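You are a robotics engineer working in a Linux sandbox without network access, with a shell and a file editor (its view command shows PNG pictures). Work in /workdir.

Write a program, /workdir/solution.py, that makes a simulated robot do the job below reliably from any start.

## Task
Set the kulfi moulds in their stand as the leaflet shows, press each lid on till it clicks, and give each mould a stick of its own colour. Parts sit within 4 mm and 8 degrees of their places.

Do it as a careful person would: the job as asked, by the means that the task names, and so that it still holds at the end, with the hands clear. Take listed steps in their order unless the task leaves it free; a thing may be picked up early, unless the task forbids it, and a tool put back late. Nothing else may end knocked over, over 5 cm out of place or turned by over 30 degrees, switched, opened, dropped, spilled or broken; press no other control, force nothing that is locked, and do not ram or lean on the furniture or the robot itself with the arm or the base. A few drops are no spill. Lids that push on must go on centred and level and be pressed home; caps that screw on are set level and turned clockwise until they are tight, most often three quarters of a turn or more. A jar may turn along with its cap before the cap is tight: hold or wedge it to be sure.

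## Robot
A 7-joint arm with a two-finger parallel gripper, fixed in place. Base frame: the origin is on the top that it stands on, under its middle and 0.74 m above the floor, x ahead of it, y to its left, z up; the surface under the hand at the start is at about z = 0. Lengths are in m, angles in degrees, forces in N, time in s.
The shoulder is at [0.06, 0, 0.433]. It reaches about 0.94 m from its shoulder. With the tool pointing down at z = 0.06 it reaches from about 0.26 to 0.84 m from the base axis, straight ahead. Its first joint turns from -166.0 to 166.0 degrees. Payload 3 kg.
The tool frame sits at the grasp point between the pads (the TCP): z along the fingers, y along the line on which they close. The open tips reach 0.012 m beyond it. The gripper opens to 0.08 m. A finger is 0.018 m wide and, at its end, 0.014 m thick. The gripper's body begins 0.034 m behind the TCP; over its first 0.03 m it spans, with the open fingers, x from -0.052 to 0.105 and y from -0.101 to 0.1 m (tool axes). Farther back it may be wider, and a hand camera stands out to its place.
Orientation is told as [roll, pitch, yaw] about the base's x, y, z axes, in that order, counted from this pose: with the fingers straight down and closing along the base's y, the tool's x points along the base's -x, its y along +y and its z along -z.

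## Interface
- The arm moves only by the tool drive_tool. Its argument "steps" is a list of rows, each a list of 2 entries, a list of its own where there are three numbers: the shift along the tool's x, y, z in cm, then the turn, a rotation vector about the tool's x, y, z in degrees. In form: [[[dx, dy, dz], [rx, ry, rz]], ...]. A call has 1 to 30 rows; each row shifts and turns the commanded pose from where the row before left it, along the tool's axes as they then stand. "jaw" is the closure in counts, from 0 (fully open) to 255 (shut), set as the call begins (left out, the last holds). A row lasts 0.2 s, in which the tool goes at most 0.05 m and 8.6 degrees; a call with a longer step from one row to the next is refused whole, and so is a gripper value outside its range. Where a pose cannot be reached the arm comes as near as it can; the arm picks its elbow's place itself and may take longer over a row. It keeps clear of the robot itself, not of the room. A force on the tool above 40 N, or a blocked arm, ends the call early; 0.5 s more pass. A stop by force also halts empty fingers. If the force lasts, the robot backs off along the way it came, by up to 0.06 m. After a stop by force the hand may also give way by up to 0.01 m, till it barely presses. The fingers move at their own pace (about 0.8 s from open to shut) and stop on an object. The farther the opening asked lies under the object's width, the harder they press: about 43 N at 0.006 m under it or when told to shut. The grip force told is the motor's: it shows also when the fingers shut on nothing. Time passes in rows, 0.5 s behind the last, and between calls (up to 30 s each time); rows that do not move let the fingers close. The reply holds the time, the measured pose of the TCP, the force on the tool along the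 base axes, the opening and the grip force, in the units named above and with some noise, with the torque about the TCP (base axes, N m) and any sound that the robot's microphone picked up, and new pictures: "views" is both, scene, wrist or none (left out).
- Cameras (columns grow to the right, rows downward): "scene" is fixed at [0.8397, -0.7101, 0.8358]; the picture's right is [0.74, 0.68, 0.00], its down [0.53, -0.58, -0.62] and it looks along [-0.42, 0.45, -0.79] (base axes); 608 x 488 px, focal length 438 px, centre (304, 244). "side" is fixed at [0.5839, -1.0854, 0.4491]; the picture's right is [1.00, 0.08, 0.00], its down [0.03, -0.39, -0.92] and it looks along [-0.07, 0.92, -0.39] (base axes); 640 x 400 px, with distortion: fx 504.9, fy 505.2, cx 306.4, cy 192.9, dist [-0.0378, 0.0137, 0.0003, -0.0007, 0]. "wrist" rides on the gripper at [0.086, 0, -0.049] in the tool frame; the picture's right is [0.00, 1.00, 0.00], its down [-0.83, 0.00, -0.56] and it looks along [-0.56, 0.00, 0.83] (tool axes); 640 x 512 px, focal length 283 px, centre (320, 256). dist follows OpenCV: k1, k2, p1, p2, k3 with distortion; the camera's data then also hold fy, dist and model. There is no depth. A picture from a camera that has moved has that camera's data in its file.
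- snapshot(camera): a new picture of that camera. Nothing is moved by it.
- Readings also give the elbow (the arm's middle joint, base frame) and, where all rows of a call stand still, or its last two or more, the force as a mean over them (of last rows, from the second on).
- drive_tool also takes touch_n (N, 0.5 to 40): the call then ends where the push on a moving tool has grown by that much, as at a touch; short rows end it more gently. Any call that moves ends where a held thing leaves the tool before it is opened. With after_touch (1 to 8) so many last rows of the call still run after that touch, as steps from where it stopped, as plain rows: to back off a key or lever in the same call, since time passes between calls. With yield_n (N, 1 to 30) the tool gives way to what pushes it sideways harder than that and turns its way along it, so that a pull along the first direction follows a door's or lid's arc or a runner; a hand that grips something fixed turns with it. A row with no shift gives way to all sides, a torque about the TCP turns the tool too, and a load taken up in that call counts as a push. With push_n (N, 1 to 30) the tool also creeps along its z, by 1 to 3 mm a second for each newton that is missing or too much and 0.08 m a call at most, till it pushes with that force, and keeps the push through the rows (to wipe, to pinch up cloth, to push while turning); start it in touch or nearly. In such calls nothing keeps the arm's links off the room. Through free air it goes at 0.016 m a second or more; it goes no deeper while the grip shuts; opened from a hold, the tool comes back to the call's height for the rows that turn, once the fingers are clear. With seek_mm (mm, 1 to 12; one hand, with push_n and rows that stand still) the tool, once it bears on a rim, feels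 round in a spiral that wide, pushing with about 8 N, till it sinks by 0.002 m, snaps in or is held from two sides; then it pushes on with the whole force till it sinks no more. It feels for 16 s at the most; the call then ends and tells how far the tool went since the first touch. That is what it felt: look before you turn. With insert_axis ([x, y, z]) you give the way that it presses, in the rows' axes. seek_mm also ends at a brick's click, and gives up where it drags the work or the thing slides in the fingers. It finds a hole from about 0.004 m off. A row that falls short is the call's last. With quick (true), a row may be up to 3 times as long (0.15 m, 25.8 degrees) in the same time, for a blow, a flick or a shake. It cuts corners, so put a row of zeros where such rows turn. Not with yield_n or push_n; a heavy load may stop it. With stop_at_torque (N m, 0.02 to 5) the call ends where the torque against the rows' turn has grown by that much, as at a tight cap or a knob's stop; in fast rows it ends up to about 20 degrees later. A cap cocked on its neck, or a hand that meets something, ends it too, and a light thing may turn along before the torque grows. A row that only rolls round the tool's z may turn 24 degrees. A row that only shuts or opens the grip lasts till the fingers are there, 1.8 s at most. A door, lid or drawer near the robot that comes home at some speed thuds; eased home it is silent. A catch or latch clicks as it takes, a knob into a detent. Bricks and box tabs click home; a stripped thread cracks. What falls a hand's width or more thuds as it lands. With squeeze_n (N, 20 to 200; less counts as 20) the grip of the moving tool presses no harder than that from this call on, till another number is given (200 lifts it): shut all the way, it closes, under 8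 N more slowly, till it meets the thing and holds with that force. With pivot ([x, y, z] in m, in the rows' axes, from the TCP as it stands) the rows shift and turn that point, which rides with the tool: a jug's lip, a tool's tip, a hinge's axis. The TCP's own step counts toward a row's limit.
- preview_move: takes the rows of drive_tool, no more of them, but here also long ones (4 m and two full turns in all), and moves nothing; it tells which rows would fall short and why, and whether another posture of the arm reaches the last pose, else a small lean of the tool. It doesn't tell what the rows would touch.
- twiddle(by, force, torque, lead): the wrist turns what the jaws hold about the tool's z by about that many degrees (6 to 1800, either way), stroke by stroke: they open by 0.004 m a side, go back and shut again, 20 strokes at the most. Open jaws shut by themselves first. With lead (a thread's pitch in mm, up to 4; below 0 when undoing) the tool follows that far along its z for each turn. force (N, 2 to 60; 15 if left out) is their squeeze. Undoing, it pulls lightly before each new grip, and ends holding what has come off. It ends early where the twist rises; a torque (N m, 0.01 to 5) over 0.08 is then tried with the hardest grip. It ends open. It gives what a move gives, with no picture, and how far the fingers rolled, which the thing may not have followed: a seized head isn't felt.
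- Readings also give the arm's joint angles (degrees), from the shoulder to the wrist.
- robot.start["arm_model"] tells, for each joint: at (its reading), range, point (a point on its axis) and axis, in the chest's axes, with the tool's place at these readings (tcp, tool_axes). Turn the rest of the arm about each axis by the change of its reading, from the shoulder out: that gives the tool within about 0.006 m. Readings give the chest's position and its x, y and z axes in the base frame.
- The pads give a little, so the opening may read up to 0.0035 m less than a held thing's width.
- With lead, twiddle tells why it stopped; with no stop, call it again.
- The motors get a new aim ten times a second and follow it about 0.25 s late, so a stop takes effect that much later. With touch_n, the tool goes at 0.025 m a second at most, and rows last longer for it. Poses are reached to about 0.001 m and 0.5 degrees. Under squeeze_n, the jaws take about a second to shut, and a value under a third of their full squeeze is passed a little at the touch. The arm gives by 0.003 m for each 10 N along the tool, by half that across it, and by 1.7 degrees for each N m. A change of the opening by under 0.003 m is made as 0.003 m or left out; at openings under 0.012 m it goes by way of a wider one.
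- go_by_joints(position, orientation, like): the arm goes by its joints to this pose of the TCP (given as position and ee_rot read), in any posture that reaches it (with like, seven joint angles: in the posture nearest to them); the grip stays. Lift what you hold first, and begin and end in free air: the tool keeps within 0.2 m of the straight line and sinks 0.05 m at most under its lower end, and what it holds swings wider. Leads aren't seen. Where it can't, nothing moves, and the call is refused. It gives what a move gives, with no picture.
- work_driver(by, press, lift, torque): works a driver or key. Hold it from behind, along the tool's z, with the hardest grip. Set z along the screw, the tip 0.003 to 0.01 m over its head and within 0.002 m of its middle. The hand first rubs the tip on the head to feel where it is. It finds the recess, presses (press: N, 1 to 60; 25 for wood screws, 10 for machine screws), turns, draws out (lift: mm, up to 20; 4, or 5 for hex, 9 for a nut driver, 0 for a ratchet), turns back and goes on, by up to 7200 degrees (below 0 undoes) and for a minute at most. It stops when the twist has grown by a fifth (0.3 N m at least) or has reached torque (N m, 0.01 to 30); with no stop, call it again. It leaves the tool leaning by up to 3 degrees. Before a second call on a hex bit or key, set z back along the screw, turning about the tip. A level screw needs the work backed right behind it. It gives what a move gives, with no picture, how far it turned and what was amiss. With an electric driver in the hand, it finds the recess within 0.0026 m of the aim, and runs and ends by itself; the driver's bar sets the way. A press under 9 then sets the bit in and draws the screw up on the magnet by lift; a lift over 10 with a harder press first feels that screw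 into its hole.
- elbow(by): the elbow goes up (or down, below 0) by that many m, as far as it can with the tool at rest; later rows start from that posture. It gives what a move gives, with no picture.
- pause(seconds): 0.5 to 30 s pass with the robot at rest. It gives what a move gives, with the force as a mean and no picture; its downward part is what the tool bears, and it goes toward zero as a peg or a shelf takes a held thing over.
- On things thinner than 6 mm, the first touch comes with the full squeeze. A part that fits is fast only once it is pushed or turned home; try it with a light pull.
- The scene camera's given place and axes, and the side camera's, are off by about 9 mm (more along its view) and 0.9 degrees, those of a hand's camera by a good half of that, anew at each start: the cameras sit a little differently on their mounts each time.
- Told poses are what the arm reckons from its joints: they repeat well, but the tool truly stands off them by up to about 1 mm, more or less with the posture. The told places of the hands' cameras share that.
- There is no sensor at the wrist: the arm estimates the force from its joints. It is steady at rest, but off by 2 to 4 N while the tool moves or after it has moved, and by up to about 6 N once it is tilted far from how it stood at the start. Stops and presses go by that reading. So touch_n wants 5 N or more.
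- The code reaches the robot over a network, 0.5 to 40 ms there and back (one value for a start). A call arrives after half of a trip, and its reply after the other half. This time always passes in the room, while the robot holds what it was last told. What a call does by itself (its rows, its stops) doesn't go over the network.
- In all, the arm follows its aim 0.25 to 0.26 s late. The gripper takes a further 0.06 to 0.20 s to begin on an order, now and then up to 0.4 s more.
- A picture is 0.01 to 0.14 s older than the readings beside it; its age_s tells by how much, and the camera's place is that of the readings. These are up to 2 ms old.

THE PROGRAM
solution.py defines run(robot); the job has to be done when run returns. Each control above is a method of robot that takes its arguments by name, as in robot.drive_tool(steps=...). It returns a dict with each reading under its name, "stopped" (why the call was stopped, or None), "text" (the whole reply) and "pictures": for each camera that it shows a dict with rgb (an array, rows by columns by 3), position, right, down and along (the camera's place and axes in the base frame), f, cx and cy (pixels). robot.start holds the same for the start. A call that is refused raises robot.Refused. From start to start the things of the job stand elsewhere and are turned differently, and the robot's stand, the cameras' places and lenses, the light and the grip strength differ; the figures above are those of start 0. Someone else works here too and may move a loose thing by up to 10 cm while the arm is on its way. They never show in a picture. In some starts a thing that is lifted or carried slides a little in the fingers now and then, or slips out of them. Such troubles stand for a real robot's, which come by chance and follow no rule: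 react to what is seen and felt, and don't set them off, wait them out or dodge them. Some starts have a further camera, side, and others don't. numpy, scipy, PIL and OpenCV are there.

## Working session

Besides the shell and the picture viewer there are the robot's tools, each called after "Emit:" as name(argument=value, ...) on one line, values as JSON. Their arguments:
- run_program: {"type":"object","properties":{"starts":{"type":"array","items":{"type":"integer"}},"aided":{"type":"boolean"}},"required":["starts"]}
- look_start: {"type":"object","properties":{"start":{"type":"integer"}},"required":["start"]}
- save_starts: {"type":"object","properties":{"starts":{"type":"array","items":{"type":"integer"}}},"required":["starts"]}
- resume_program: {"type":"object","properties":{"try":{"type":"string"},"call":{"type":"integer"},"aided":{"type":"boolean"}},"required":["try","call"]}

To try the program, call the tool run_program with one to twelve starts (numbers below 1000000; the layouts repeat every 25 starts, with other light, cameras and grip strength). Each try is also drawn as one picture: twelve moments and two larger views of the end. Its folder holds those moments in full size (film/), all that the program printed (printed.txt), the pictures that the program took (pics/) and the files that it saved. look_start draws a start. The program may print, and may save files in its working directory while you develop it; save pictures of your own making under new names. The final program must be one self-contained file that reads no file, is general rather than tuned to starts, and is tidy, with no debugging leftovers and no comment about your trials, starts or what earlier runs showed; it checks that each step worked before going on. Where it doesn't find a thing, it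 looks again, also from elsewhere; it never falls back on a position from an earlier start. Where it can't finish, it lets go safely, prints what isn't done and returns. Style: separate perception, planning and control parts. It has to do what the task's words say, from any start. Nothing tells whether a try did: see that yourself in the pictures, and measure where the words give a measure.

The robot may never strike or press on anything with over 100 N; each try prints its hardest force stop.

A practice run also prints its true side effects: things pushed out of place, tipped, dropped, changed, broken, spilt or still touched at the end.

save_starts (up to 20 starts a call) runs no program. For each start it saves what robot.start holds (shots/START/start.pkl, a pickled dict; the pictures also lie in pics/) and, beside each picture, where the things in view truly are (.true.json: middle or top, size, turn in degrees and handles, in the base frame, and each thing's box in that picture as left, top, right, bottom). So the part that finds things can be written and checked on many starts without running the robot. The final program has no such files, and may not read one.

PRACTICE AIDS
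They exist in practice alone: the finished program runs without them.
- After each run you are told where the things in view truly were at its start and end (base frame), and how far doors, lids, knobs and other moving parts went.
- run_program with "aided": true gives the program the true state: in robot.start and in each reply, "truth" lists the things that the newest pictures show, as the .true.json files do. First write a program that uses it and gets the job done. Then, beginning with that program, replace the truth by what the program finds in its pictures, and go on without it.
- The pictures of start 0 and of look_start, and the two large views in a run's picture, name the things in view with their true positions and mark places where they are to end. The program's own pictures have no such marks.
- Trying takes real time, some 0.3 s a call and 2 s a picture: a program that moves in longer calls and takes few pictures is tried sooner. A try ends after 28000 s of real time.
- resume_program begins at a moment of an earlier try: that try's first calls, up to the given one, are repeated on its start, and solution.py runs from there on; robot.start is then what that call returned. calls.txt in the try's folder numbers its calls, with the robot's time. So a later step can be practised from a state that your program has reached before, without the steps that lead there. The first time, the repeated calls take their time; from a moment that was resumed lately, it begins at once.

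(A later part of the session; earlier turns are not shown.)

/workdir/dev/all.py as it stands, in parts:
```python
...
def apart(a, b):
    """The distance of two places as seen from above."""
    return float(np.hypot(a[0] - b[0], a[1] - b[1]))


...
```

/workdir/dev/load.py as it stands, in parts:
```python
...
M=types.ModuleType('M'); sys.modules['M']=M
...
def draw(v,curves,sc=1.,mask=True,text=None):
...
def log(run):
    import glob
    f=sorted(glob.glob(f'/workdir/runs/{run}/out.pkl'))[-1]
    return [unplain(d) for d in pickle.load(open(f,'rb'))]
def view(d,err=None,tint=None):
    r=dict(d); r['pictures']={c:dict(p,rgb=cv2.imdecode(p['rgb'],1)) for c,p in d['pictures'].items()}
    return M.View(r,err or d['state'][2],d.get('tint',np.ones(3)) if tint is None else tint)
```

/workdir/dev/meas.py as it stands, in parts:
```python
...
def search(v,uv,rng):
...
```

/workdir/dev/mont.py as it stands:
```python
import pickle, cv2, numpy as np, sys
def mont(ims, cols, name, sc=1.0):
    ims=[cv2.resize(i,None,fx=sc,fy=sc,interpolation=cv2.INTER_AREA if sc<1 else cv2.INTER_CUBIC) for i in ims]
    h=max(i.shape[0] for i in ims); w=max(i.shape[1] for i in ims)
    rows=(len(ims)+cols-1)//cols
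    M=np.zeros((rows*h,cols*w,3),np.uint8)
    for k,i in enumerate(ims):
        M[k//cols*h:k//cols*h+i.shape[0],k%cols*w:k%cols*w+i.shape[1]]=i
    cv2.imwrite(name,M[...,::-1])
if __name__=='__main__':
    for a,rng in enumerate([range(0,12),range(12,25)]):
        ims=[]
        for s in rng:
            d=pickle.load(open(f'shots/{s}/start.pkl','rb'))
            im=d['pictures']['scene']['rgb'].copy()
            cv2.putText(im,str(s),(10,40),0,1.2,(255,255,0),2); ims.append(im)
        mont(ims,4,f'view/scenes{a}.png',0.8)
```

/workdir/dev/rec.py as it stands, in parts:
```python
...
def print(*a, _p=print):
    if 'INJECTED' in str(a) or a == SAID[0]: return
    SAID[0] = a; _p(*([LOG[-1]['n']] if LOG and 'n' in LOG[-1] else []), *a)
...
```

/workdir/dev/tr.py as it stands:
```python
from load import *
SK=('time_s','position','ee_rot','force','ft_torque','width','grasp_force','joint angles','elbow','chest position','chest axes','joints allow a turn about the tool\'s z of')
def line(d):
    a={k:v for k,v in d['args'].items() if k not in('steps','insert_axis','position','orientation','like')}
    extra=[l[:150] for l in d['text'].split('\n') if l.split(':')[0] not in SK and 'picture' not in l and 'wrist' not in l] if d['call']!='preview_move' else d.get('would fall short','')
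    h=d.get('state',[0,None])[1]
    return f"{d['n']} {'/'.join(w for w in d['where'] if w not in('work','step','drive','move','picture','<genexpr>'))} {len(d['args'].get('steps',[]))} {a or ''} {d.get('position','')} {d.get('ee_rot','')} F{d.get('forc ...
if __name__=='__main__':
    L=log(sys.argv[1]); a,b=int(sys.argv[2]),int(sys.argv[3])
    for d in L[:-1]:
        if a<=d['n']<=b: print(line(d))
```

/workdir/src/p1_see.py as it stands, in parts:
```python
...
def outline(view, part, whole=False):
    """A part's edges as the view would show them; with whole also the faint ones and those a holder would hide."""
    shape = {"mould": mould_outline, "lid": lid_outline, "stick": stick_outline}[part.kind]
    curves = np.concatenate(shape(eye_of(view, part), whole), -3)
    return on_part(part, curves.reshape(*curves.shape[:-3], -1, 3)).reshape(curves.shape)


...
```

Emit:
run_program(starts=[12,800,801,802,803,804,805,806,807,808,809,810])

```text
start 12: the program ran to its end; ended at 793 s after 490 calls; force stops 0; side effects: none; picture: runs/029_start12/film.png
truly, at the start (base frame, m): kulfi stand middle [0.523, 0.168, 0.024], turned 3.0 degrees; yellow kulfi mould middle [0.259, 0.186, 0.046], turned -6.0 degrees; yellow kulfi stick middle [0.344, 0.239, 0.06], turned -6.0 degrees; green kulfi mould middle [0.337, 0.177, 0.046], turned -6.0 degrees; green kulfi stick middle [0.189, 0.256, 0.06], turned -6.0 degrees; pink kulfi mould middle [0.182, 0.195, 0.046], turned -6.0 degrees; pink kulfi stick middle [0.266, 0.247, 0.06], turned -6.0 degrees; pink kulfi mould middle [0.786, 0.182, 0.046], turned -5.0 degrees; pink kulfi stick middle [0.869, 0.236, 0.06], turned -5.0 degrees; green kulfi mould middle [0.864, 0.175, 0.046],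 turned -5.0 degrees; green kulfi stick middle [0.714, 0.25, 0.06], turned -5.0 degrees; yellow kulfi mould middle [0.709, 0.189, 0.046], turned -5.0 degrees; yellow kulfi stick middle [0.792, 0.244, 0.06], turned -5.0 degrees; mould lid middle [0.174, 0.125, 0.016], turned -6.0 degrees; mould lid middle [0.252, 0.116, 0.016], turned -6.0 degrees; mould lid middle [0.329, 0.108, 0.016], turned -6.0 degrees
truly, at the end (base frame, m): kulfi stand middle [0.523, 0.168, 0.024], turned 3.0 degrees; yellow kulfi mould middle [0.593, 0.138, 0.046], turned -5.0 degrees; yellow kulfi stick middle [0.454, 0.199, 0.082], turned -11.0 degrees; green kulfi mould middle [0.522, 0.203, 0.046], turned -26.0 degrees; green kulfi stick middle [0.526, 0.134, 0.082], turned -4.0 degrees; pink kulfi mould middle [0.457, 0.13, 0.046], turned 14.0 degrees; pink kulfi stick middle [0.591, 0.205, 0.082], turned -4.0 degrees; pink kulfi mould middle [0.59, 0.205, 0.046], turned -30.0 degrees; pink kulfi stick middle [0.457, 0.13, 0.082], turned 5.0 degrees; green kulfi mould middle [0.526, 0.134, 0.046], turned 9.0 degrees; green kulfi stick middle [0.522, 0.203, 0.082], turned -1.0 degrees; yellow kulfi mould middle [0.454, 0.199, 0.046], turned -4.0 degrees; yellow kulfi stick middle [0.593, 0.138, 0.082], turned -11.0 degrees; mould lid middle [0.593, 0.138, 0.082], turned 30.0 degrees; mould lid middle [0.526, 0.134, 0.082], turned -2.0 degrees; mould lid middle [0.59, 0.205, 0.082], turned -32.0 degrees
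490 Done.
cpu 66

start 800: the program ran to its end; ended at 1178 s after 684 calls; force stops 0; side effects: none; picture: runs/029_start800/film.png
truly, at the start (base frame, m): kulfi stand middle [0.474, -0.279, 0.024], turned -41.0 degrees; yellow kulfi mould middle [0.323, -0.066, 0.046], turned -38.0 degrees; yellow kulfi stick middle [0.423, -0.065, 0.06], turned -38.0 degrees; green kulfi mould middle [0.385, -0.114, 0.046], turned -38.0 degrees; green kulfi stick middle [0.3, 0.031, 0.06], turned -38.0 degrees; pink kulfi mould middle [0.262, -0.018, 0.046], turned -38.0 degrees; pink kulfi stick middle [0.36, -0.018, 0.06], turned -38.0 degrees; pink kulfi mould middle [0.689, -0.444, 0.046], turned -50.0 degrees; pink kulfi stick middle [0.786, -0.465, 0.06], turned -50.0 degrees; green kulfi mould middle [0.739, -0.504, 0.046], turned -50.0 degrees; green kulfi stick middle [0.686, -0.344, 0.06], turned -50.0 degrees; yellow kulfi mould middle [0.639, -0.384, 0.046], turned -50.0 degrees; yellow kulfi stick middle [0.737, -0.404, 0.06], turned -50.0 degrees; mould lid middle [0.219, -0.074, 0.016], turned -38.0 degrees; mould lid middle [0.28, -0.122, 0.016], turned -38.0 degrees; mould lid middle [0.342, -0.169, 0.016], turned -38.0 degrees
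truly, at the end (base frame, m): kulfi stand middle [0.474, -0.279, 0.024], turned -41.0 degrees; yellow kulfi mould middle [0.503, -0.35, 0.046], turned -45.0 degrees; yellow kulfi stick middle [0.445, -0.21, 0.082], turned -34.0 degrees; green kulfi mould middle [0.495, -0.254, 0.046], turned -68.0 degrees; green kulfi stick middle [0.452, -0.305, 0.082], turned -46.0 degrees; pink kulfi mould middle [0.4, -0.262, 0.046], turned -46.0 degrees; pink kulfi stick middle [0.548, -0.298, 0.082], turned -35.0 degrees; pink kulfi mould middle [0.547, -0.297, 0.046], turned -61.0 degrees; pink kulfi stick middle [0.401, -0.262, 0.082], turned 64.0 degrees; green kulfi mould middle [0.452, -0.305, 0.046], turned 97.0 degrees; green kulfi stick middle [0.496, -0.255, 0.082], turned -53.0 degrees; yellow kulfi mould middle [0.444, -0.21, 0.046], turned -45.0 degrees; yellow kulfi stick middle [0.503, -0.35, 0.082], turned -49.0 degrees; mould lid middle [0.503, -0.349, 0.082], turned -68.0 degrees; mould lid middle [0.4, -0.262, 0.082], turned -34.0 degrees; mould lid middle [0.495, -0.254, 0.082], turned -37.0 degrees
159 Looking again: a move fell short: stopped in row 3: the held thing left the tool; the commanded pose is now the measured one
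202 Looking again: the fingers did not get down to the green mould
369 Looking again: the white lid is no longer where it was
599 Looking again: a move fell short: stopped in row 4: the held thing left the tool; the commanded pose is now the measured one
684 Done.
cpu 123

start 801: the program ran to its end; ended at 832 s after 508 calls; force stops 0; side effects: none; picture: runs/029_start801/film.png
truly, at the start (base frame, m): kulfi stand middle [0.506, 0.234, 0.024], turned -136.0 degrees; yellow kulfi mould middle [0.71, 0.387, 0.046], turned -139.0 degrees; yellow kulfi stick middle [0.692, 0.289, 0.06], turned -139.0 degrees; green kulfi mould middle [0.651, 0.336, 0.046], turned -139.0 degrees; green kulfi stick middle [0.81, 0.391, 0.06], turned -139.0 degrees; pink kulfi mould middle [0.769, 0.438, 0.046], turned -139.0 degrees; pink kulfi stick middle [0.75, 0.341, 0.06], turned -139.0 degrees; pink kulfi mould middle [0.357, 0.028, 0.046], turned -137.0 degrees; pink kulfi stick middle [0.342, -0.07, 0.06], turned -137.0 degrees; green kulfi mould middle [0.3, -0.026, 0.046], turned -137.0 degrees; green kulfi stick middle [0.456, 0.036, 0.06], turned -137.0 degrees; yellow kulfi mould middle [0.414, 0.081, 0.046], turned -137.0 degrees; yellow kulfi stick middle [0.399, -0.017, 0.06], turned -137.0 degrees; mould lid middle [0.723, 0.491, 0.016], turned -139.0 degrees; mould lid middle [0.664, 0.44, 0.016], turned -139.0 degrees; mould lid middle [0.605, 0.389, 0.016], turned -139.0 degrees
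truly, at the end (base frame, m): kulfi stand middle [0.506, 0.234, 0.024], turned -136.0 degrees; yellow kulfi mould middle [0.434, 0.212, 0.046], turned -107.0 degrees; yellow kulfi stick middle [0.58, 0.257, 0.082], turned -137.0 degrees; green kulfi mould middle [0.529, 0.21, 0.046], turned -134.0 degrees; green kulfi stick middle [0.483, 0.259, 0.082], turned -156.0 degrees; pink kulfi mould middle [0.532, 0.306, 0.046], turned -158.0 degrees; pink kulfi stick middle [0.533, 0.306, 0.082], turned -143.0 degrees; pink kulfi mould middle [0.481, 0.163, 0.046], turned -112.0 degrees; pink kulfi stick middle [0.482, 0.163, 0.082], turned -140.0 degrees; green kulfi mould middle [0.483, 0.259, 0.046], turned -143.0 degrees; green kulfi stick middle [0.53, 0.21, 0.082], turned -140.0 degrees; yellow kulfi mould middle [0.579, 0.257, 0.046], turned -134.0 degrees; yellow kulfi stick middle [0.435, 0.212, 0.082], turned -135.0 degrees; mould lid middle [0.483, 0.259, 0.082], turned 36.0 degrees; mould lid middle [0.481, 0.163, 0.082], turned -164.0 degrees; mould lid middle [0.579, 0.257, 0.082], turned -149.0 degrees
459 Looking again: no stick for the front left place was found in reach
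508 Done.
cpu 66

start 802: the program ran to its end; ended at 956 s after 578 calls; force stops 0; side effects: none; picture: runs/029_start802/film.png
truly, at the start (base frame, m): kulfi stand middle [0.529, -0.242, 0.024], turned -172.0 degrees; yellow kulfi mould middle [0.782, -0.233, 0.046], turned -180.0 degrees; yellow kulfi stick middle [0.705, -0.296, 0.06], turned -180.0 degrees; green kulfi mould middle [0.704, -0.233, 0.046], turned -180.0 degrees; green kulfi stick middle [0.861, -0.295, 0.06], turned -180.0 degrees; pink kulfi mould middle [0.86, -0.233, 0.046], turned -180.0 degrees; pink kulfi stick middle [0.783, -0.294, 0.06], turned -180.0 degrees; pink kulfi mould middle [0.263, -0.231, 0.046], turned 171.0 degrees; pink kulfi stick middle [0.177, -0.279, 0.06], turned 171.0 degrees; green kulfi mould middle [0.186, -0.219, 0.046], turned 171.0 degrees; green kulfi stick middle [0.33, -0.305, 0.06], turned 171.0 degrees; yellow kulfi mould middle [0.34, -0.244, 0.046], turned 171.0 degrees; yellow kulfi stick middle [0.253, -0.293, 0.06], turned 171.0 degrees; mould lid middle [0.86, -0.163, 0.016], turned -180.0 degrees; mould lid middle [0.782, -0.163, 0.016], turned -180.0 degrees; mould lid middle [0.704, -0.163, 0.016], turned -180.0 degrees
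truly, at the end (base frame, m): kulfi stand middle [0.529, -0.242, 0.024], turned -172.0 degrees; yellow kulfi mould middle [0.457, -0.217, 0.046], turned 179.0 degrees; yellow kulfi stick middle [0.458, -0.217, 0.082], turned 177.0 degrees; green kulfi mould middle [0.534, -0.275, 0.046], turned -179.0 degrees; green kulfi stick middle [0.525, -0.209, 0.082], turned 156.0 degrees; pink kulfi mould middle [0.592, -0.198, 0.046], turned 166.0 degrees; pink kulfi stick middle [0.593, -0.199, 0.082], turned -178.0 degrees; pink kulfi mould middle [0.467, -0.285, 0.046], turned 136.0 degrees; pink kulfi stick middle [0.467, -0.285, 0.082], turned 174.0 degrees; green kulfi mould middle [0.525, -0.208, 0.046], turned -174.0 degrees; green kulfi stick middle [0.534, -0.274, 0.082], turned 165.0 degrees; yellow kulfi mould middle [0.602, -0.266, 0.046], turned 171.0 degrees; yellow kulfi stick middle [0.602, -0.267, 0.082], turned 170.0 degrees; mould lid middle [0.525, -0.208, 0.082], turned -173.0 degrees; mould lid middle [0.467, -0.285, 0.082], turned 160.0 degrees; mould lid middle [0.602, -0.266, 0.082], turned 180.0 degrees
355 Looking again: a move fell short: stopped in row 4: the held thing left the tool; the commanded pose is now the measured one
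578 Done.
cpu 81

start 803: the program ran to its end; ended at 881 s after 526 calls; force stops 0; side effects: none; picture: runs/029_start803/film.png
truly, at the start (base frame, m): kulfi stand middle [0.523, 0.186, 0.024], turned 4.0 degrees; yellow kulfi mould middle [0.27, 0.191, 0.046], turned 0.0 degrees; yellow kulfi stick middle [0.348, 0.253, 0.06], turned 0.0 degrees; green kulfi mould middle [0.348, 0.191, 0.046], turned 0.0 degrees; green kulfi stick middle [0.192, 0.253, 0.06], turned 0.0 degrees; pink kulfi mould middle [0.192, 0.191, 0.046], turned 0.0 degrees; pink kulfi stick middle [0.27, 0.252, 0.06], turned 0.0 degrees; pink kulfi mould middle [0.814, 0.186, 0.046], turned 4.0 degrees; pink kulfi stick middle [0.888, 0.252, 0.06], turned 4.0 degrees; green kulfi mould middle [0.892, 0.192, 0.046], turned 4.0 degrees; green kulfi stick middle [0.732, 0.243, 0.06], turned 4.0 degrees; yellow kulfi mould middle [0.736, 0.181, 0.046], turned 4.0 degrees; yellow kulfi stick middle [0.81, 0.248, 0.06], turned 4.0 degrees; mould lid middle [0.192, 0.121, 0.016], turned 0.0 degrees; mould lid middle [0.27, 0.121, 0.016], turned 0.0 degrees; mould lid middle [0.348, 0.121, 0.016], turned 0.0 degrees
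truly, at the end (base frame, m): kulfi stand middle [0.523, 0.186, 0.024], turned 4.0 degrees; yellow kulfi mould middle [0.593, 0.156, 0.046], turned 5.0 degrees; yellow kulfi stick middle [0.453, 0.216, 0.082], turned -3.0 degrees; green kulfi mould middle [0.521, 0.22, 0.046], turned 1.0 degrees; green kulfi stick middle [0.525, 0.153, 0.082], turned -3.0 degrees; pink kulfi mould middle [0.457, 0.148, 0.046], turned 6.0 degrees; pink kulfi stick middle [0.589, 0.225, 0.082], turned 2.0 degrees; pink kulfi mould middle [0.589, 0.225, 0.046], turned -27.0 degrees; pink kulfi stick middle [0.457, 0.147, 0.082], turned 179.0 degrees; green kulfi mould middle [0.525, 0.152, 0.046], turned 117.0 degrees; green kulfi stick middle [0.521, 0.221, 0.082], turned -1.0 degrees; yellow kulfi mould middle [0.453, 0.216, 0.046], turned 7.0 degrees; yellow kulfi stick middle [0.593, 0.157, 0.082], turned 1.0 degrees; mould lid middle [0.593, 0.156, 0.082], turned -6.0 degrees; mould lid middle [0.457, 0.148, 0.082], turned -18.0 degrees; mould lid middle [0.521, 0.22, 0.082], turned -19.0 degrees
309 Looking again: the white lid is no longer where it was
526 Done.
cpu 86

start 804: the program ran to its end; ended at 941 s after 566 calls; force stops 0; side effects: none; picture: runs/029_start804/film.png
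truly, at the start (base frame, m): kulfi stand middle [0.523, 0.196, 0.024], turned 9.0 degrees; yellow kulfi mould middle [0.26, 0.179, 0.046], turned 4.0 degrees; yellow kulfi stick middle [0.334, 0.246, 0.06], turned 4.0 degrees; green kulfi mould middle [0.338, 0.184, 0.046], turned 4.0 degrees; green kulfi stick middle [0.178, 0.235, 0.06], turned 4.0 degrees; pink kulfi mould middle [0.182, 0.173, 0.046], turned 4.0 degrees; pink kulfi stick middle [0.256, 0.239, 0.06], turned 4.0 degrees; pink kulfi mould middle [0.814, 0.172, 0.046], turned -18.0 degrees; pink kulfi stick middle [0.907, 0.206, 0.06], turned -18.0 degrees; green kulfi mould middle [0.888, 0.148, 0.046], turned -18.0 degrees; green kulfi stick middle [0.759, 0.255, 0.06], turned -18.0 degrees; yellow kulfi mould middle [0.739, 0.196, 0.046], turned -18.0 degrees; yellow kulfi stick middle [0.833, 0.231, 0.06], turned -18.0 degrees; mould lid middle [0.187, 0.103, 0.016], turned 4.0 degrees; mould lid middle [0.265, 0.109, 0.016], turned 4.0 degrees; mould lid middle [0.343, 0.114, 0.016], turned 4.0 degrees
truly, at the end (base frame, m): kulfi stand middle [0.523, 0.196, 0.024], turned 9.0 degrees; yellow kulfi mould middle [0.596, 0.173, 0.046], turned -1.0 degrees; yellow kulfi stick middle [0.451, 0.218, 0.082], turned 4.0 degrees; green kulfi mould middle [0.518, 0.23, 0.046], turned 5.0 degrees; green kulfi stick middle [0.529, 0.161, 0.082], turned 2.0 degrees; pink kulfi mould middle [0.462, 0.152, 0.046], turned -10.0 degrees; pink kulfi stick middle [0.586, 0.24, 0.082], turned 7.0 degrees; pink kulfi mould middle [0.586, 0.24, 0.046], turned -26.0 degrees; pink kulfi stick middle [0.462, 0.152, 0.082], turned 108.0 degrees; green kulfi mould middle [0.529, 0.162, 0.046], turned 32.0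 degrees; green kulfi stick middle [0.518, 0.23, 0.082], turned 2.0 degrees; yellow kulfi mould middle [0.451, 0.219, 0.046], turned -15.0 degrees; yellow kulfi stick middle [0.596, 0.173, 0.082], turned -37.0 degrees; mould lid middle [0.596, 0.173, 0.082], turned 38.0 degrees; mould lid middle [0.462, 0.152, 0.082], turned 8.0 degrees; mould lid middle [0.518, 0.23, 0.082], turned -15.0 degrees
275 Looking again: the white lid is no longer where it was
433 Looking again: a move fell short: stopped in row 4: the held thing left the tool; the commanded pose is now the measured one
566 Done.
cpu 85

start 805: the program ran to its end; ended at 774 s after 498 calls; force stops 0; side effects: none; picture: runs/029_start805/film.png
truly, at the start (base frame, m): kulfi stand middle [0.532, 0.203, 0.024], turned -133.0 degrees; yellow kulfi mould middle [0.695, 0.385, 0.046], turned -135.0 degrees; yellow kulfi stick middle [0.684, 0.285, 0.06], turned -135.0 degrees; green kulfi mould middle [0.64, 0.329, 0.046], turned -135.0 degrees; green kulfi stick middle [0.794, 0.396, 0.06], turned -135.0 degrees; pink kulfi mould middle [0.75, 0.44, 0.046], turned -135.0 degrees; pink kulfi stick middle [0.738, 0.342, 0.06], turned -135.0 degrees; pink kulfi mould middle [0.333, 0.011, 0.046], turned -127.0 degrees; pink kulfi stick middle [0.335, -0.088, 0.06], turned -127.0 degrees; green kulfi mould middle [0.286, -0.051, 0.046], turned -127.0 degrees; green kulfi stick middle [0.43, 0.035, 0.06], turned -127.0 degrees; yellow kulfi mould middle [0.381, 0.073, 0.046], turned -127.0 degrees; yellow kulfi stick middle [0.383, -0.027, 0.06], turned -127.0 degrees; mould lid middle [0.7, 0.489, 0.016], turned -135.0 degrees; mould lid middle [0.645, 0.434, 0.016], turned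 -135.0 degrees; mould lid middle [0.59, 0.379, 0.016], turned -135.0 degrees
truly, at the end (base frame, m): kulfi stand middle [0.532, 0.203, 0.024], turned -133.0 degrees; yellow kulfi mould middle [0.46, 0.176, 0.046], turned -136.0 degrees; yellow kulfi stick middle [0.604, 0.23, 0.082], turned -136.0 degrees; green kulfi mould middle [0.558, 0.18, 0.046], turned -133.0 degrees; green kulfi stick middle [0.508, 0.226, 0.082], turned -157.0 degrees; pink kulfi mould middle [0.554, 0.277, 0.046], turned -147.0 degrees; pink kulfi stick middle [0.553, 0.277, 0.082], turned -133.0 degrees; pink kulfi mould middle [0.511, 0.13, 0.046], turned -104.0 degrees; pink kulfi stick middle [0.512, 0.13, 0.082], turned -125.0 degrees; green kulfi mould middle [0.507, 0.226, 0.046], turned 102.0 degrees; green kulfi stick middle [0.558, 0.18, 0.082], turned -123.0 degrees; yellow kulfi mould middle [0.604, 0.23, 0.046], turned -107.0 degrees; yellow kulfi stick middle [0.461, 0.175, 0.082], turned -125.0 degrees; mould lid middle [0.554, 0.277, 0.082], turned -155.0 degrees; mould lid middle [0.558, 0.18, 0.082], turned -170.0 degrees; mould lid middle [0.604, 0.23, 0.082], turned -136.0 degrees
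498 Done.
cpu 61

start 806: the program ran to its end; ended at 792 s after 490 calls; force stops 0; side effects: none; picture: runs/029_start806/film.png
truly, at the start (base frame, m): kulfi stand middle [0.499, 0.249, 0.024], turned -133.0 degrees; yellow kulfi mould middle [0.709, 0.391, 0.046], turned -133.0 degrees; yellow kulfi stick middle [0.702, 0.292, 0.06], turned -133.0 degrees; green kulfi mould middle [0.656, 0.334, 0.046], turned -133.0 degrees; green kulfi stick middle [0.807, 0.407, 0.06], turned -133.0 degrees; pink kulfi mould middle [0.762, 0.449, 0.046], turned -133.0 degrees; pink kulfi stick middle [0.754, 0.35, 0.06], turned -133.0 degrees; pink kulfi mould middle [0.361, 0.017, 0.046], turned -135.0 degrees; pink kulfi stick middle [0.349, -0.082, 0.06], turned -135.0 degrees; green kulfi mould middle [0.305, -0.038, 0.046], turned -135.0 degrees; green kulfi stick middle [0.46, 0.028, 0.06], turned -135.0 degrees; yellow kulfi mould middle [0.416, 0.072, 0.046], turned -135.0 degrees; yellow kulfi stick middle [0.404, -0.027, 0.06], turned -135.0 degrees; mould lid middle [0.71, 0.496, 0.016], turned -133.0 degrees; mould lid middle [0.657, 0.438, 0.016], turned -133.0 degrees; mould lid middle [0.605, 0.381, 0.016], turned -133.0 degrees
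truly, at the end (base frame, m): kulfi stand middle [0.499, 0.249, 0.024], turned -133.0 degrees; yellow kulfi mould middle [0.428, 0.223, 0.046], turned -129.0 degrees; yellow kulfi stick middle [0.428, 0.223, 0.082], turned -135.0 degrees; green kulfi mould middle [0.524, 0.226, 0.046], turned -136.0 degrees; green kulfi stick middle [0.475, 0.272, 0.082], turned -130.0 degrees; pink kulfi mould middle [0.52, 0.323, 0.046], turned 9.0 degrees; pink kulfi stick middle [0.521, 0.324, 0.082], turned -134.0 degrees; pink kulfi mould middle [0.479, 0.176, 0.046], turned -106.0 degrees; pink kulfi stick middle [0.48, 0.176, 0.082], turned -135.0 degrees; green kulfi mould middle [0.475, 0.272, 0.046], turned -135.0 degrees; green kulfi stick middle [0.525, 0.226, 0.082], turned -136.0 degrees; yellow kulfi mould middle [0.571, 0.276, 0.046], turned -138.0 degrees; yellow kulfi stick middle [0.572, 0.276, 0.082], turned -132.0 degrees; mould lid middle [0.475, 0.272, 0.082], turned 28.0 degrees; mould lid middle [0.479, 0.176, 0.082], turned -167.0 degrees; mould lid middle [0.571, 0.276, 0.082], turned -140.0 degrees
490 Done.
cpu 63

start 807: the program ran to its end; ended at 807 s after 494 calls; force stops 0; side effects: none; picture: runs/029_start807/film.png
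truly, at the start (base frame, m): kulfi stand middle [0.462, -0.28, 0.024], turned -37.0 degrees; yellow kulfi mould middle [0.324, -0.047, 0.046], turned -47.0 degrees; yellow kulfi stick middle [0.422, -0.062, 0.06], turned -47.0 degrees; green kulfi mould middle [0.377, -0.104, 0.046], turned -47.0 degrees; green kulfi stick middle [0.316, 0.052, 0.06], turned -47.0 degrees; pink kulfi mould middle [0.27, 0.01, 0.046], turned -47.0 degrees; pink kulfi stick middle [0.368, -0.006, 0.06], turned -47.0 degrees; pink kulfi mould middle [0.688, -0.442, 0.046], turned -62.0 degrees; pink kulfi stick middle [0.778, -0.482, 0.06], turned -62.0 degrees; green kulfi mould middle [0.724, -0.511, 0.046], turned -62.0 degrees; green kulfi stick middle [0.706, -0.344, 0.06], turned -62.0 degrees; yellow kulfi mould middle [0.651, -0.373, 0.046], turned -62.0 degrees; yellow kulfi stick middle [0.742, -0.413, 0.06], turned -62.0 degrees; mould lid middle [0.219, -0.038, 0.016], turned -47.0 degrees; mould lid middle [0.272, -0.095, 0.016], turned -47.0 degrees; mould lid middle [0.326, -0.152, 0.016], turned -47.0 degrees
truly, at the end (base frame, m): kulfi stand middle [0.462, -0.28, 0.024], turned -37.0 degrees; yellow kulfi mould middle [0.496, -0.348, 0.046], turned -47.0 degrees; yellow kulfi stick middle [0.429, -0.212, 0.082], turned -45.0 degrees; green kulfi mould middle [0.483, -0.253, 0.046], turned -59.0 degrees; green kulfi stick middle [0.442, -0.307, 0.082], turned -47.0 degrees; pink kulfi mould middle [0.387, -0.266, 0.046], turned -38.0 degrees; pink kulfi stick middle [0.538, -0.294, 0.082], turned -49.0 degrees; pink kulfi mould middle [0.537, -0.294, 0.046], turned -59.0 degrees; pink kulfi stick middle [0.387, -0.267, 0.082], turned 71.0 degrees; green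 kulfi mould middle [0.442, -0.307, 0.046], turned 87.0 degrees; green kulfi stick middle [0.483, -0.253, 0.082], turned -64.0 degrees; yellow kulfi mould middle [0.429, -0.212, 0.046], turned -60.0 degrees; yellow kulfi stick middle [0.496, -0.348, 0.082], turned -58.0 degrees; mould lid middle [0.496, -0.348, 0.082], turned -72.0 degrees; mould lid middle [0.387, -0.266, 0.082], turned -61.0 degrees; mould lid middle [0.483, -0.253, 0.082], turned -48.0 degrees
494 Done.
cpu 63

start 808: the program ran to its end; ended at 901 s after 543 calls; force stops 0; side effects: none; picture: runs/029_start808/film.png
truly, at the start (base frame, m): kulfi stand middle [0.52, 0.169, 0.024], turned -2.0 degrees; yellow kulfi mould middle [0.264, 0.189, 0.046], turned -3.0 degrees; yellow kulfi stick middle [0.345, 0.247, 0.06], turned -3.0 degrees; green kulfi mould middle [0.342, 0.185, 0.046], turned -3.0 degrees; green kulfi stick middle [0.189, 0.255, 0.06], turned -3.0 degrees; pink kulfi mould middle [0.186, 0.193, 0.046], turned -3.0 degrees; pink kulfi stick middle [0.267, 0.25, 0.06], turned -3.0 degrees; pink kulfi mould middle [0.802, 0.18, 0.046], turned 11.0 degrees; pink kulfi stick middle [0.867, 0.254, 0.06], turned 11.0 degrees; green kulfi mould middle [0.879, 0.194, 0.046], turned 11.0 degrees; green kulfi stick middle [0.714, 0.226, 0.06], turned 11.0 degrees; yellow kulfi mould middle [0.726, 0.165, 0.046], turned 11.0 degrees; yellow kulfi stick middle [0.791, 0.241, 0.06], turned 11.0 degrees; mould lid middle [0.183, 0.123, 0.016], turned -3.0 degrees; mould lid middle [0.261, 0.119, 0.016], turned -3.0 degrees; mould lid middle [0.339, 0.115, 0.016], turned -3.0 degrees
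truly, at the end (base frame, m): kulfi stand middle [0.52, 0.169, 0.024], turned -2.0 degrees; yellow kulfi mould middle [0.587, 0.134, 0.046], turned 1.0 degrees; yellow kulfi stick middle [0.453, 0.205, 0.082], turned -6.0 degrees; green kulfi mould middle [0.521, 0.203, 0.046], turned -23.0 degrees; green kulfi stick middle [0.519, 0.135, 0.082], turned 1.0 degrees; pink kulfi mould middle [0.451, 0.137, 0.046], turned -4.0 degrees; pink kulfi stick middle [0.59, 0.201, 0.082], turned -4.0 degrees; pink kulfi mould middle [0.589, 0.201, 0.046], turned -22.0 degrees; pink kulfi stick middle [0.45, 0.137, 0.082], turned 34.0 degrees; green kulfi mould middle [0.519, 0.135, 0.046], turned 123.0 degrees; green kulfi stick middle [0.521, 0.203, 0.082], turned 16.0 degrees; yellow kulfi mould middle [0.453, 0.205, 0.046], turned 3.0 degrees; yellow kulfi stick middle [0.587, 0.134, 0.082], turned 7.0 degrees; mould lid middle [0.587, 0.134, 0.082], turned 38.0 degrees; mould lid middle [0.451, 0.137, 0.082], turned -16.0 degrees; mould lid middle [0.521, 0.203, 0.082], turned -24.0 degrees
239 Looking again: the white lid is no longer where it was
269 Looking again: the fingers did not get down to the white lid
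543 Done.
cpu 83

start 809: the program ran to its end; ended at 893 s after 540 calls; force stops 0; side effects: none; picture: runs/029_start809/film.png
truly, at the start (base frame, m): kulfi stand middle [0.539, 0.184, 0.024], turned 0.0 degrees; yellow kulfi mould middle [0.294, 0.206, 0.046], turned 0.0 degrees; yellow kulfi stick middle [0.372, 0.267, 0.06], turned 0.0 degrees; green kulfi mould middle [0.372, 0.205, 0.046], turned 0.0 degrees; green kulfi stick middle [0.216, 0.268, 0.06], turned 0.0 degrees; pink kulfi mould middle [0.216, 0.206, 0.046], turned 0.0 degrees; pink kulfi stick middle [0.294, 0.267, 0.06], turned 0.0 degrees; pink kulfi mould middle [0.801, 0.203, 0.046], turned 1.0 degrees; pink kulfi stick middle [0.878, 0.266, 0.06], turned 1.0 degrees; green kulfi mould middle [0.879, 0.205, 0.046], turned 1.0 degrees; green kulfi stick middle [0.722, 0.264, 0.06], turned 1.0 degrees; yellow kulfi mould middle [0.723, 0.202, 0.046], turned 1.0 degrees; yellow kulfi stick middle [0.8, 0.266, 0.06], turned 1.0 degrees; mould lid middle [0.215, 0.136, 0.016], turned 0.0 degrees; mould lid middle [0.293, 0.136, 0.016], turned 0.0 degrees; mould lid middle [0.371, 0.135, 0.016], turned 0.0 degrees
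truly, at the end (base frame, m): kulfi stand middle [0.539, 0.185, 0.024], turned 0.0 degrees; yellow kulfi mould middle [0.607, 0.151, 0.046], turned 2.0 degrees; yellow kulfi stick middle [0.471, 0.22, 0.082], turned -3.0 degrees; green kulfi mould middle [0.54, 0.218, 0.046], turned -1.0 degrees; green kulfi stick middle [0.54, 0.15, 0.082], turned -1.0 degrees; pink kulfi mould middle [0.471, 0.15, 0.046], turned -3.0 degrees; pink kulfi stick middle [0.608, 0.219, 0.082], turned 2.0 degrees; pink kulfi mould middle [0.607, 0.219, 0.046], turned -22.0 degrees; pink kulfi stick middle [0.472, 0.151, 0.082], turned 102.0 degrees; green kulfi mould middle [0.539, 0.15, 0.046], turned 125.0 degrees; green kulfi stick middle [0.54, 0.218, 0.082], turned 2.0 degrees; yellow kulfi mould middle [0.471, 0.219, 0.046], turned -7.0 degrees; yellow kulfi stick middle [0.607, 0.151, 0.082], turned -5.0 degrees; mould lid middle [0.607, 0.151, 0.082], turned 20.0 degrees; mould lid middle [0.471, 0.15, 0.082], turned -30.0 degrees; mould lid middle [0.54, 0.218, 0.082], turned -29.0 degrees
66 Looking again: a move fell short: stopped in row 3: the held thing left the tool; the commanded pose is now the measured one
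540 Done.
cpu 80

start 810: the program ran to its end; ended at 850 s after 518 calls; force stops 0; side effects: none; picture: runs/029_start810/film.png
truly, at the start (base frame, m): kulfi stand middle [0.525, -0.191, 0.024], turned 175.0 degrees; yellow kulfi mould middle [0.789, -0.227, 0.046], turned -177.0 degrees; yellow kulfi stick middle [0.715, -0.293, 0.06], turned -177.0 degrees; green kulfi mould middle [0.711, -0.231, 0.046], turned -177.0 degrees; green kulfi stick middle [0.871, -0.284, 0.06], turned -177.0 degrees; pink kulfi mould middle [0.867, -0.222, 0.046], turned -177.0 degrees; pink kulfi stick middle [0.793, -0.287, 0.06], turned -177.0 degrees; pink kulfi mould middle [0.258, -0.235, 0.046], turned 172.0 degrees; pink kulfi stick middle [0.172, -0.284, 0.06], turned 172.0 degrees; green kulfi mould middle [0.18, -0.224, 0.046], turned 172.0 degrees; green kulfi stick middle [0.326, -0.307, 0.06], turned 172.0 degrees; yellow kulfi mould middle [0.335, -0.245, 0.046], turned 172.0 degrees; yellow kulfi stick middle [0.249, -0.296, 0.06], turned 172.0 degrees; mould lid middle [0.863, -0.152, 0.016], turned -177.0 degrees; mould lid middle [0.785, -0.157, 0.016], turned -177.0 degrees; mould lid middle [0.707, -0.161, 0.016], turned -177.0 degrees
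truly, at the end (base frame, m): kulfi stand middle [0.525, -0.191, 0.024], turned 175.0 degrees; yellow kulfi mould middle [0.46, -0.152, 0.046], turned -179.0 degrees; yellow kulfi stick middle [0.461, -0.152, 0.082], turned -171.0 degrees; green kulfi mould middle [0.523, -0.225, 0.046], turned -172.0 degrees; green kulfi stick middle [0.529, -0.156, 0.082], turned 176.0 degrees; pink kulfi mould middle [0.595, -0.163, 0.046], turned 148.0 degrees; pink kulfi stick middle [0.596, -0.163, 0.082], turned -171.0 degrees; pink kulfi mould middle [0.454, -0.22, 0.046], turned -157.0 degrees; pink kulfi stick middle [0.454, -0.22, 0.082], turned 174.0 degrees; green kulfi mould middle [0.528, -0.157, 0.046], turned 175.0 degrees; green kulfi stick middle [0.523, -0.225, 0.082], turned 174.0 degrees; yellow kulfi mould middle [0.59, -0.231, 0.046], turned 171.0 degrees; yellow kulfi stick middle [0.59, -0.231, 0.082], turned 175.0 degrees; mould lid middle [0.528, -0.157, 0.082], turned 175.0 degrees; mould lid middle [0.454, -0.22, 0.082], turned -163.0 degrees; mould lid middle [0.59, -0.231, 0.082], turned 174.0 degrees
239 Looking again: the white lid is no longer where it was
518 Done.
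cpu 70
```

```bash
cd /workdir/dev; cat > t29.py <<'E'
from load import *
ims=[]
for run,n in (('029_start800',369),('029_start803',309),('029_start804',275),('029_start808',239),('029_start810',239),('029_start808',269)):
    L=log(run)
    d=[d for d in L[:-1] if d.get('pictures') and d['n']<=n][-1]
    b=d['state'][0]; v=view(d)
    nx=[e for e in L[:-1] if e['n']>n and 'choose_move' in e['where'] and 'state' in e][0]
    print(run,d['n'],d['where'][-30:],[ (p.top.round(3).tolist(),p.doubtful) for p in b.loose if p.kind=='lid' and M.apart(p.top,d['position'])<.2])
    print('    after',nx['n'],[ (p.top.round(3).tolist(),round(p.tilt)) for p in nx['state'][0].loose if p.kind=='lid' and M.apart(p.top,d['position'])<.2])
    ims.append(draw(v,[M.outline(v,p) for p in b.loose if p.kind=='lid'],.7,text=run[4:]+' %d'%d['n']))
mont(ims,3,'/workdir/view/a.png',1)
E
rm ../view/a.png; python3 t29.py
```

```text
029_start800 367 ['work', 'step', 'pick', 'look', 'picture'] [([0.281, -0.121, 0.02], False), ([0.219, -0.074, 0.02], False)]
    after 412 [([0.219, -0.074, 0.02], 0), ([0.346, -0.137, 0.021], 0)]
029_start803 308 ['work', 'step', 'pick', 'look', 'picture'] [([0.192, 0.12, 0.02], False)]
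    after 351 [([0.264, 0.136, 0.02], 0)]
029_start804 274 ['work', 'step', 'pick', 'look', 'picture'] [([0.265, 0.11, 0.02], False), ([0.187, 0.106, 0.02], False)]
    after 294 [([0.187, 0.105, 0.02], 0), ([0.292, 0.124, 0.02], 0)]
029_start808 237 ['work', 'step', 'pick', 'look', 'picture'] [([0.816, 0.111, 0.02], False), ([0.893, 0.126, 0.02], False)]
    after 258 [([0.893, 0.126, 0.02], 0), ([0.78, 0.136, 0.021], 0)]
029_start810 237 ['work', 'step', 'pick', 'look', 'picture'] [([0.784, -0.156, 0.02], False), ([0.862, -0.152, 0.02], False)]
    after 258 [([0.862, -0.152, 0.02], 0), ([0.808, -0.176, 0.021], 0)]
029_start808 265 ['work', 'step', 'pick', 'look', 'picture'] [([0.893, 0.125, 0.02], False), ([0.78, 0.136, 0.021], False)]
    after 288 [([0.893, 0.125, 0.02], 0), ([0.78, 0.136, 0.021], 0)]
```

View /workdir/view/a.png

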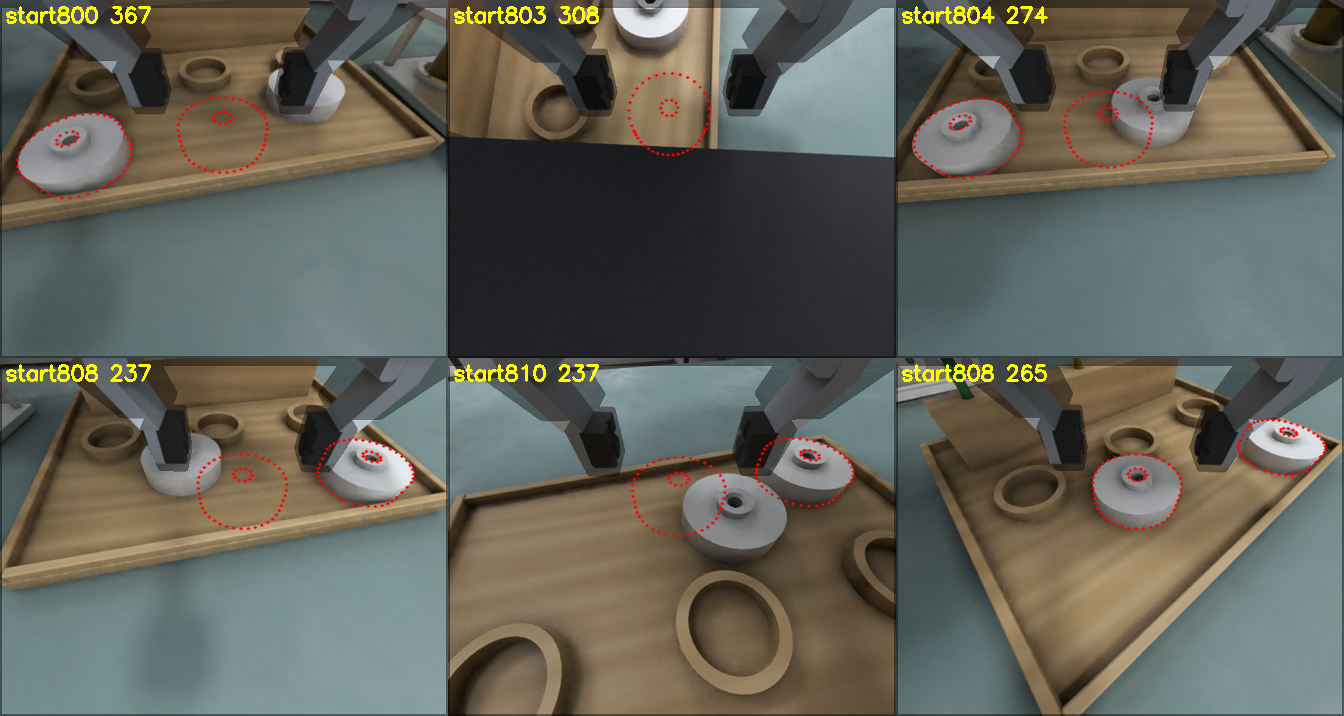

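```bash
cd /workdir/dev; python3 tr.py 029_start808 265 270 | cut -c1-220; echo; python3 tr.py 029_start800 197 203 | cut -c1-220; echo; python3 tr.py 029_start801 452 466 | cut -c1-160; cat > t30.py <<'E'
from load import *
L=log('029_start801')
for d in L[:-1]:
    if 'state' in d and d['n'] in (440,450,455,458,459,464,470,475,480) : print(d['n'],[(str(p),p.top.round(3).tolist(),p.doubtful) for p in d['state'][0].loose])
E
python3 t30.py
```

```text
265 pick/look 1 {'views': 'wrist'} [0.78, 0.1357, 0.0474] [0.0, 0.0, 60.7] F[-0.1, -0.1, -0.5] w0.0558 ['mean force: [-0.07, 0.01, -0.47]']
266 pick 1 {'touch_n': 8} [0.7799, 0.1357, 0.0473] [0.0, 0.0, 60.7] F[-0.1, 0.0, -0.5] w0.0558 
267 pick/close_on/descend 9 {'touch_n': 6} [0.7796, 0.1354, 0.0283] [0.1, 0.0, 60.7] F[0.3, -1.1, 1.6] w0.0556 ["stopped in row 9: the force on the tool changed by as much as was asked; the commanded pose now lies on the
268 pick 2  [0.7795, 0.1352, 0.0475] [0.0, 0.0, 60.7] F[0.0, -1.3, -0.2] w0.0558 
269 pick 4  [0.7789, 0.1358, 0.1596] [0.0, 0.0, 60.7] F[1.4, -0.5, -0.4] w0.0558 
270 <module>/reorient/rise 3  [0.7793, 0.1357, 0.2502] [0.0, 0.0, 60.7] F[0.5, -0.6, -1.0] w0.0558 

197 pick/look 1 {'views': 'wrist'} [0.6698, -0.4994, 0.0571] [12.9, 39.5, 162.5] F[-0.9, -0.2, -0.4] w0.0561 ['mean force: [-0.87, -0.14, -0.45]']
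198 pick 1 {'touch_n': 8} [0.6698, -0.4994, 0.0571] [12.9, 39.5, 162.5] F[-0.8, -0.1, -0.5] w0.0561 
199 pick/close_on/descend 9 {'touch_n': 6} [0.6734, -0.5045, 0.0498] [13.1, 40.2, 162.6] F[-2.0, -0.3, -3.2] w0.0561 ['the forearm leant on something, up to 43 N', 'hardest press of base, trunk or arm so far: 42 N', 'sto
200 pick 1  [0.6725, -0.5022, 0.0549] [13.1, 40.0, 162.7] F[-1.3, -0.7, -1.4] w0.0561 ['the forearm leant on something, up to 7 N', 'hardest press of base, trunk or arm so far: 42 N', 'stops so far: 1']
201 pick 1  [0.6704, -0.5, 0.0573] [12.7, 39.4, 162.4] F[-1.4, -1.0, -2.7] w0.0561 ['hardest press of base, trunk or arm so far: 42 N', 'stops so far: 1']
202 pick 5  [0.6701, -0.5, 0.2056] [12.7, 39.3, 162.4] F[-0.8, -1.5, -2.3] w0.0561 ['hardest press of base, trunk or arm so far: 42 N', 'stops so far: 1']
203 <module>/reorient/rise 2  [0.6709, -0.5004, 0.2506] [12.7, 39.4, 162.4] F[-1.1, -1.5, -3.5] w0.0561 ['hardest press of base, trunk or arm so far: 42 N', 'stops so far: 1']

452 place 3 {'touch_n': 8} [0.481, 0.2587, 0.1935] [-0.6, -19.8, 31.7] F[-0.3, 0.6, -0.7] w0.0122  H[ -5.5   0.  -10.6]/19.7
453 place/take_aim/look 1 {'views': 'wrist'} [0.4808, 0.2588, 0.1937] [-0.6, -19.7, 31.7] F[-0.4, 0.6, -0.8] w0.0122 ['mean force: [-0.35, 0.64, -0.73]'] H[ -5.
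454 place 1  [0.4808, 0.2588, 0.1936] [-0.6, -19.7, 31.7] F[-0.4, 0.6, -0.7] w0.0122  H[ -5.4  -0.  -10.8]/19.6
455 place/seat_stick/descend 12 {'touch_n': 6} [0.4816, 0.2584, 0.1742] [-0.6, -19.8, 31.7] F[-0.4, 1.1, -1.2] w0.0122  H[ -5.4  -0.  -10.8]/19.6
456 place/seat_stick/lower/descend 17 {'touch_n': 6} [0.481, 0.2582, 0.1228] [-0.6, -19.7, 31.7] F[-1.6, 1.0, -0.5] w0.0122 ["stopped in row 17: the force on th
457 place/let_go/set_jaws 1 {'jaw': 178} [0.4809, 0.2582, 0.1227] [-0.6, -19.7, 31.7] F[-1.4, 1.0, -1.0] w0.0243 ['mean force: [-1.5, 1.1, -0.86]'] H[ -5.4  -0.
458 place/let_go 3  [0.4811, 0.258, 0.1729] [-0.6, -19.7, 31.7] F[-0.4, 0.7, -0.4] w0.0243 
459 place/look 1 {'views': 'wrist'} [0.4812, 0.2582, 0.1727] [-0.6, -19.7, 31.7] F[-0.3, 0.7, -0.1] w0.0243 ['mean force: [-0.23, 0.64, -0.16]']
460 <module>/reorient/rise 3  [0.4807, 0.258, 0.2496] [-0.2, -19.6, 31.6] F[-0.8, 1.3, -0.7] w0.0243 
461 _run_code/<module>/reorient/set_jaws 1 {'jaw': 0} [0.4809, 0.258, 0.2501] [-0.2, -19.6, 31.6] F[-0.5, 0.7, -1.2] w0.0798 ['mean force: [-0.53, 0.65, -1.22]'
462 examine/look_round/fly_to/rise 3  [0.4811, 0.2583, 0.3204] [-0.2, -19.6, 31.6] F[-1.0, 1.2, -1.3] w0.0798 
463 reorient/clear_doubts/examine/look_round/fly_to 0  [0.7565, 0.3568, 0.3193] [0.0, 0.0, 66.3] F[0.2, 1.5, -0.5] w0.0798 
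464 examine/look_round/fly_to 4  [0.7566, 0.357, 0.2] [-0.1, 0.0, 66.2] F[-1.2, 1.5, 0.1] w0.0798 
465 clear_doubts/examine/look_round/look 1 {'views': 'wrist'} [0.7564, 0.3566, 0.1992] [-0.1, 0.0, 66.2] F[-0.3, 1.6, -0.8] w0.0798 ['mean force: [-0.39, 1.6, -
466 examine/look_round/fly_to/rise 4  [0.7566, 0.3573, 0.3194] [-0.1, 0.0, 66.2] F[-0.1, 1.6, -0.4] w0.0798 
440 [('green stick', [0.81, 0.39, 0.112], False), ('pink stick', [0.75, 0.341, 0.112], True)]
450 [('pink stick', [0.75, 0.341, 0.112], True)]
455 [('pink stick', [0.75, 0.341, 0.112], True)]
458 [('pink stick', [0.75, 0.341, 0.112], True)]
459 [('pink stick', [0.75, 0.341, 0.112], True)]
464 [('pink stick', [0.75, 0.341, 0.112], True)]
470 [('pink stick', [0.75, 0.341, 0.112], True)]
475 [('pink stick', [0.75, 0.34, 0.112], False)]
480 [('pink stick', [0.75, 0.34, 0.112], False)]
```

```bash
cd /workdir/dev; cat > leant.py <<'E'
import pickle,glob,sys,re
for f in sorted(sum((glob.glob(f'/workdir/runs/{p}*/out.pkl') for p in sys.argv[1:]),[])):
    try: L=pickle.load(open(f,'rb'))
    except Exception: continue
    for d in L[:-1]:
        t=str(d.get('text',''))
        m=[l for l in t.splitlines() if re.search('leant|struck|bump|rammed|touched|pressed on',l)]
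        if m: print(f.split('/')[-2],d['n'],'/'.join(d['where'][-3:]),d.get('position'),d.get('ee_rot'),d.get('joint angles'),m)
E
python3 leant.py 01 02 | cut -c1-260; python3 - <<'E'
import pickle
L=pickle.load(open('/workdir/runs/029_start800/out.pkl','rb'))
d=[d for d in L[:-1] if d['n']==199][0]; print(d['text'])
E
ls ../runs/029_start800/film; grep -n "^19[5-9]" ../runs/029_start800/calls.txt | cut -c1-150
```

```text
029_start800 199 close_on/descend/drive [0.6734, -0.5045, 0.0498] [13.1, 40.2, 162.6] [-42.0, 75.1, 0.2, 74.3, -15.7, -11.6, -183.3] ['the forearm leant on something, up to 43 N']
029_start800 200 pick/move/drive [0.6725, -0.5022, 0.0549] [13.1, 40.0, 162.7] [-41.8, 73.8, -0.2, 75.9, -15.8, -11.8, -183.0] ['the forearm leant on something, up to 7 N']
029_start800 230 close_on/descend/drive [0.6739, -0.5036, 0.0508] [13.3, 40.3, 162.4] [-41.2, 75.0, -0.7, 74.5, -14.9, -11.9, -182.9] ['the forearm leant on something, up to 44 N']
029_start800 231 pick/move/drive [0.6731, -0.5027, 0.0534] [13.3, 40.1, 162.4] [-41.1, 74.2, -0.9, 75.5, -15.0, -11.9, -182.6] ['the forearm leant on something, up to 11 N']
time_s: 343.2
position: [0.6734, -0.5045, 0.0498]
ee_rot: [13.1, 40.2, 162.6]
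force: [-2.0, -0.3, -3.2]
ft_torque: [-0.14, -0.29, -0.04]
width: 0.0561
grasp_force: 0.1
joint angles: [-42.0, 75.1, 0.2, 74.3, -15.7, -11.6, -183.3]
elbow: [0.3031, -0.2189, 0.4351]
joints allow a turn about the tool's z of: [360.0, -80.0]
the forearm leant on something, up to 43 N
chest position: [0.0001, -0.0002, 0.433]
chest axes: [[1.0, 0.0, 0.0001], [0.0, 1.0, -0.0001], [-0.0001, 0.0001, 1.0]]
hardest press of base, trunk or arm so far: 42 N
stops so far: 1
stopped in row 5: the arm was blocked (forearm on something outside); the commanded pose is now the measured one
00_0s.png
01_43s.png
02_82s.png
03_135s.png
04_196s.png
05_272s.png
06_378s.png
07_525s.png
08_693s.png
09_866s.png
10_1013s.png
11_1178s.png
195:195 331.7 s drive_tool
196:196 339.3 s drive_tool
197:197 340.0 s drive_tool
198:198 341.7 s drive_tool
199:199 343.2 s drive_tool
```

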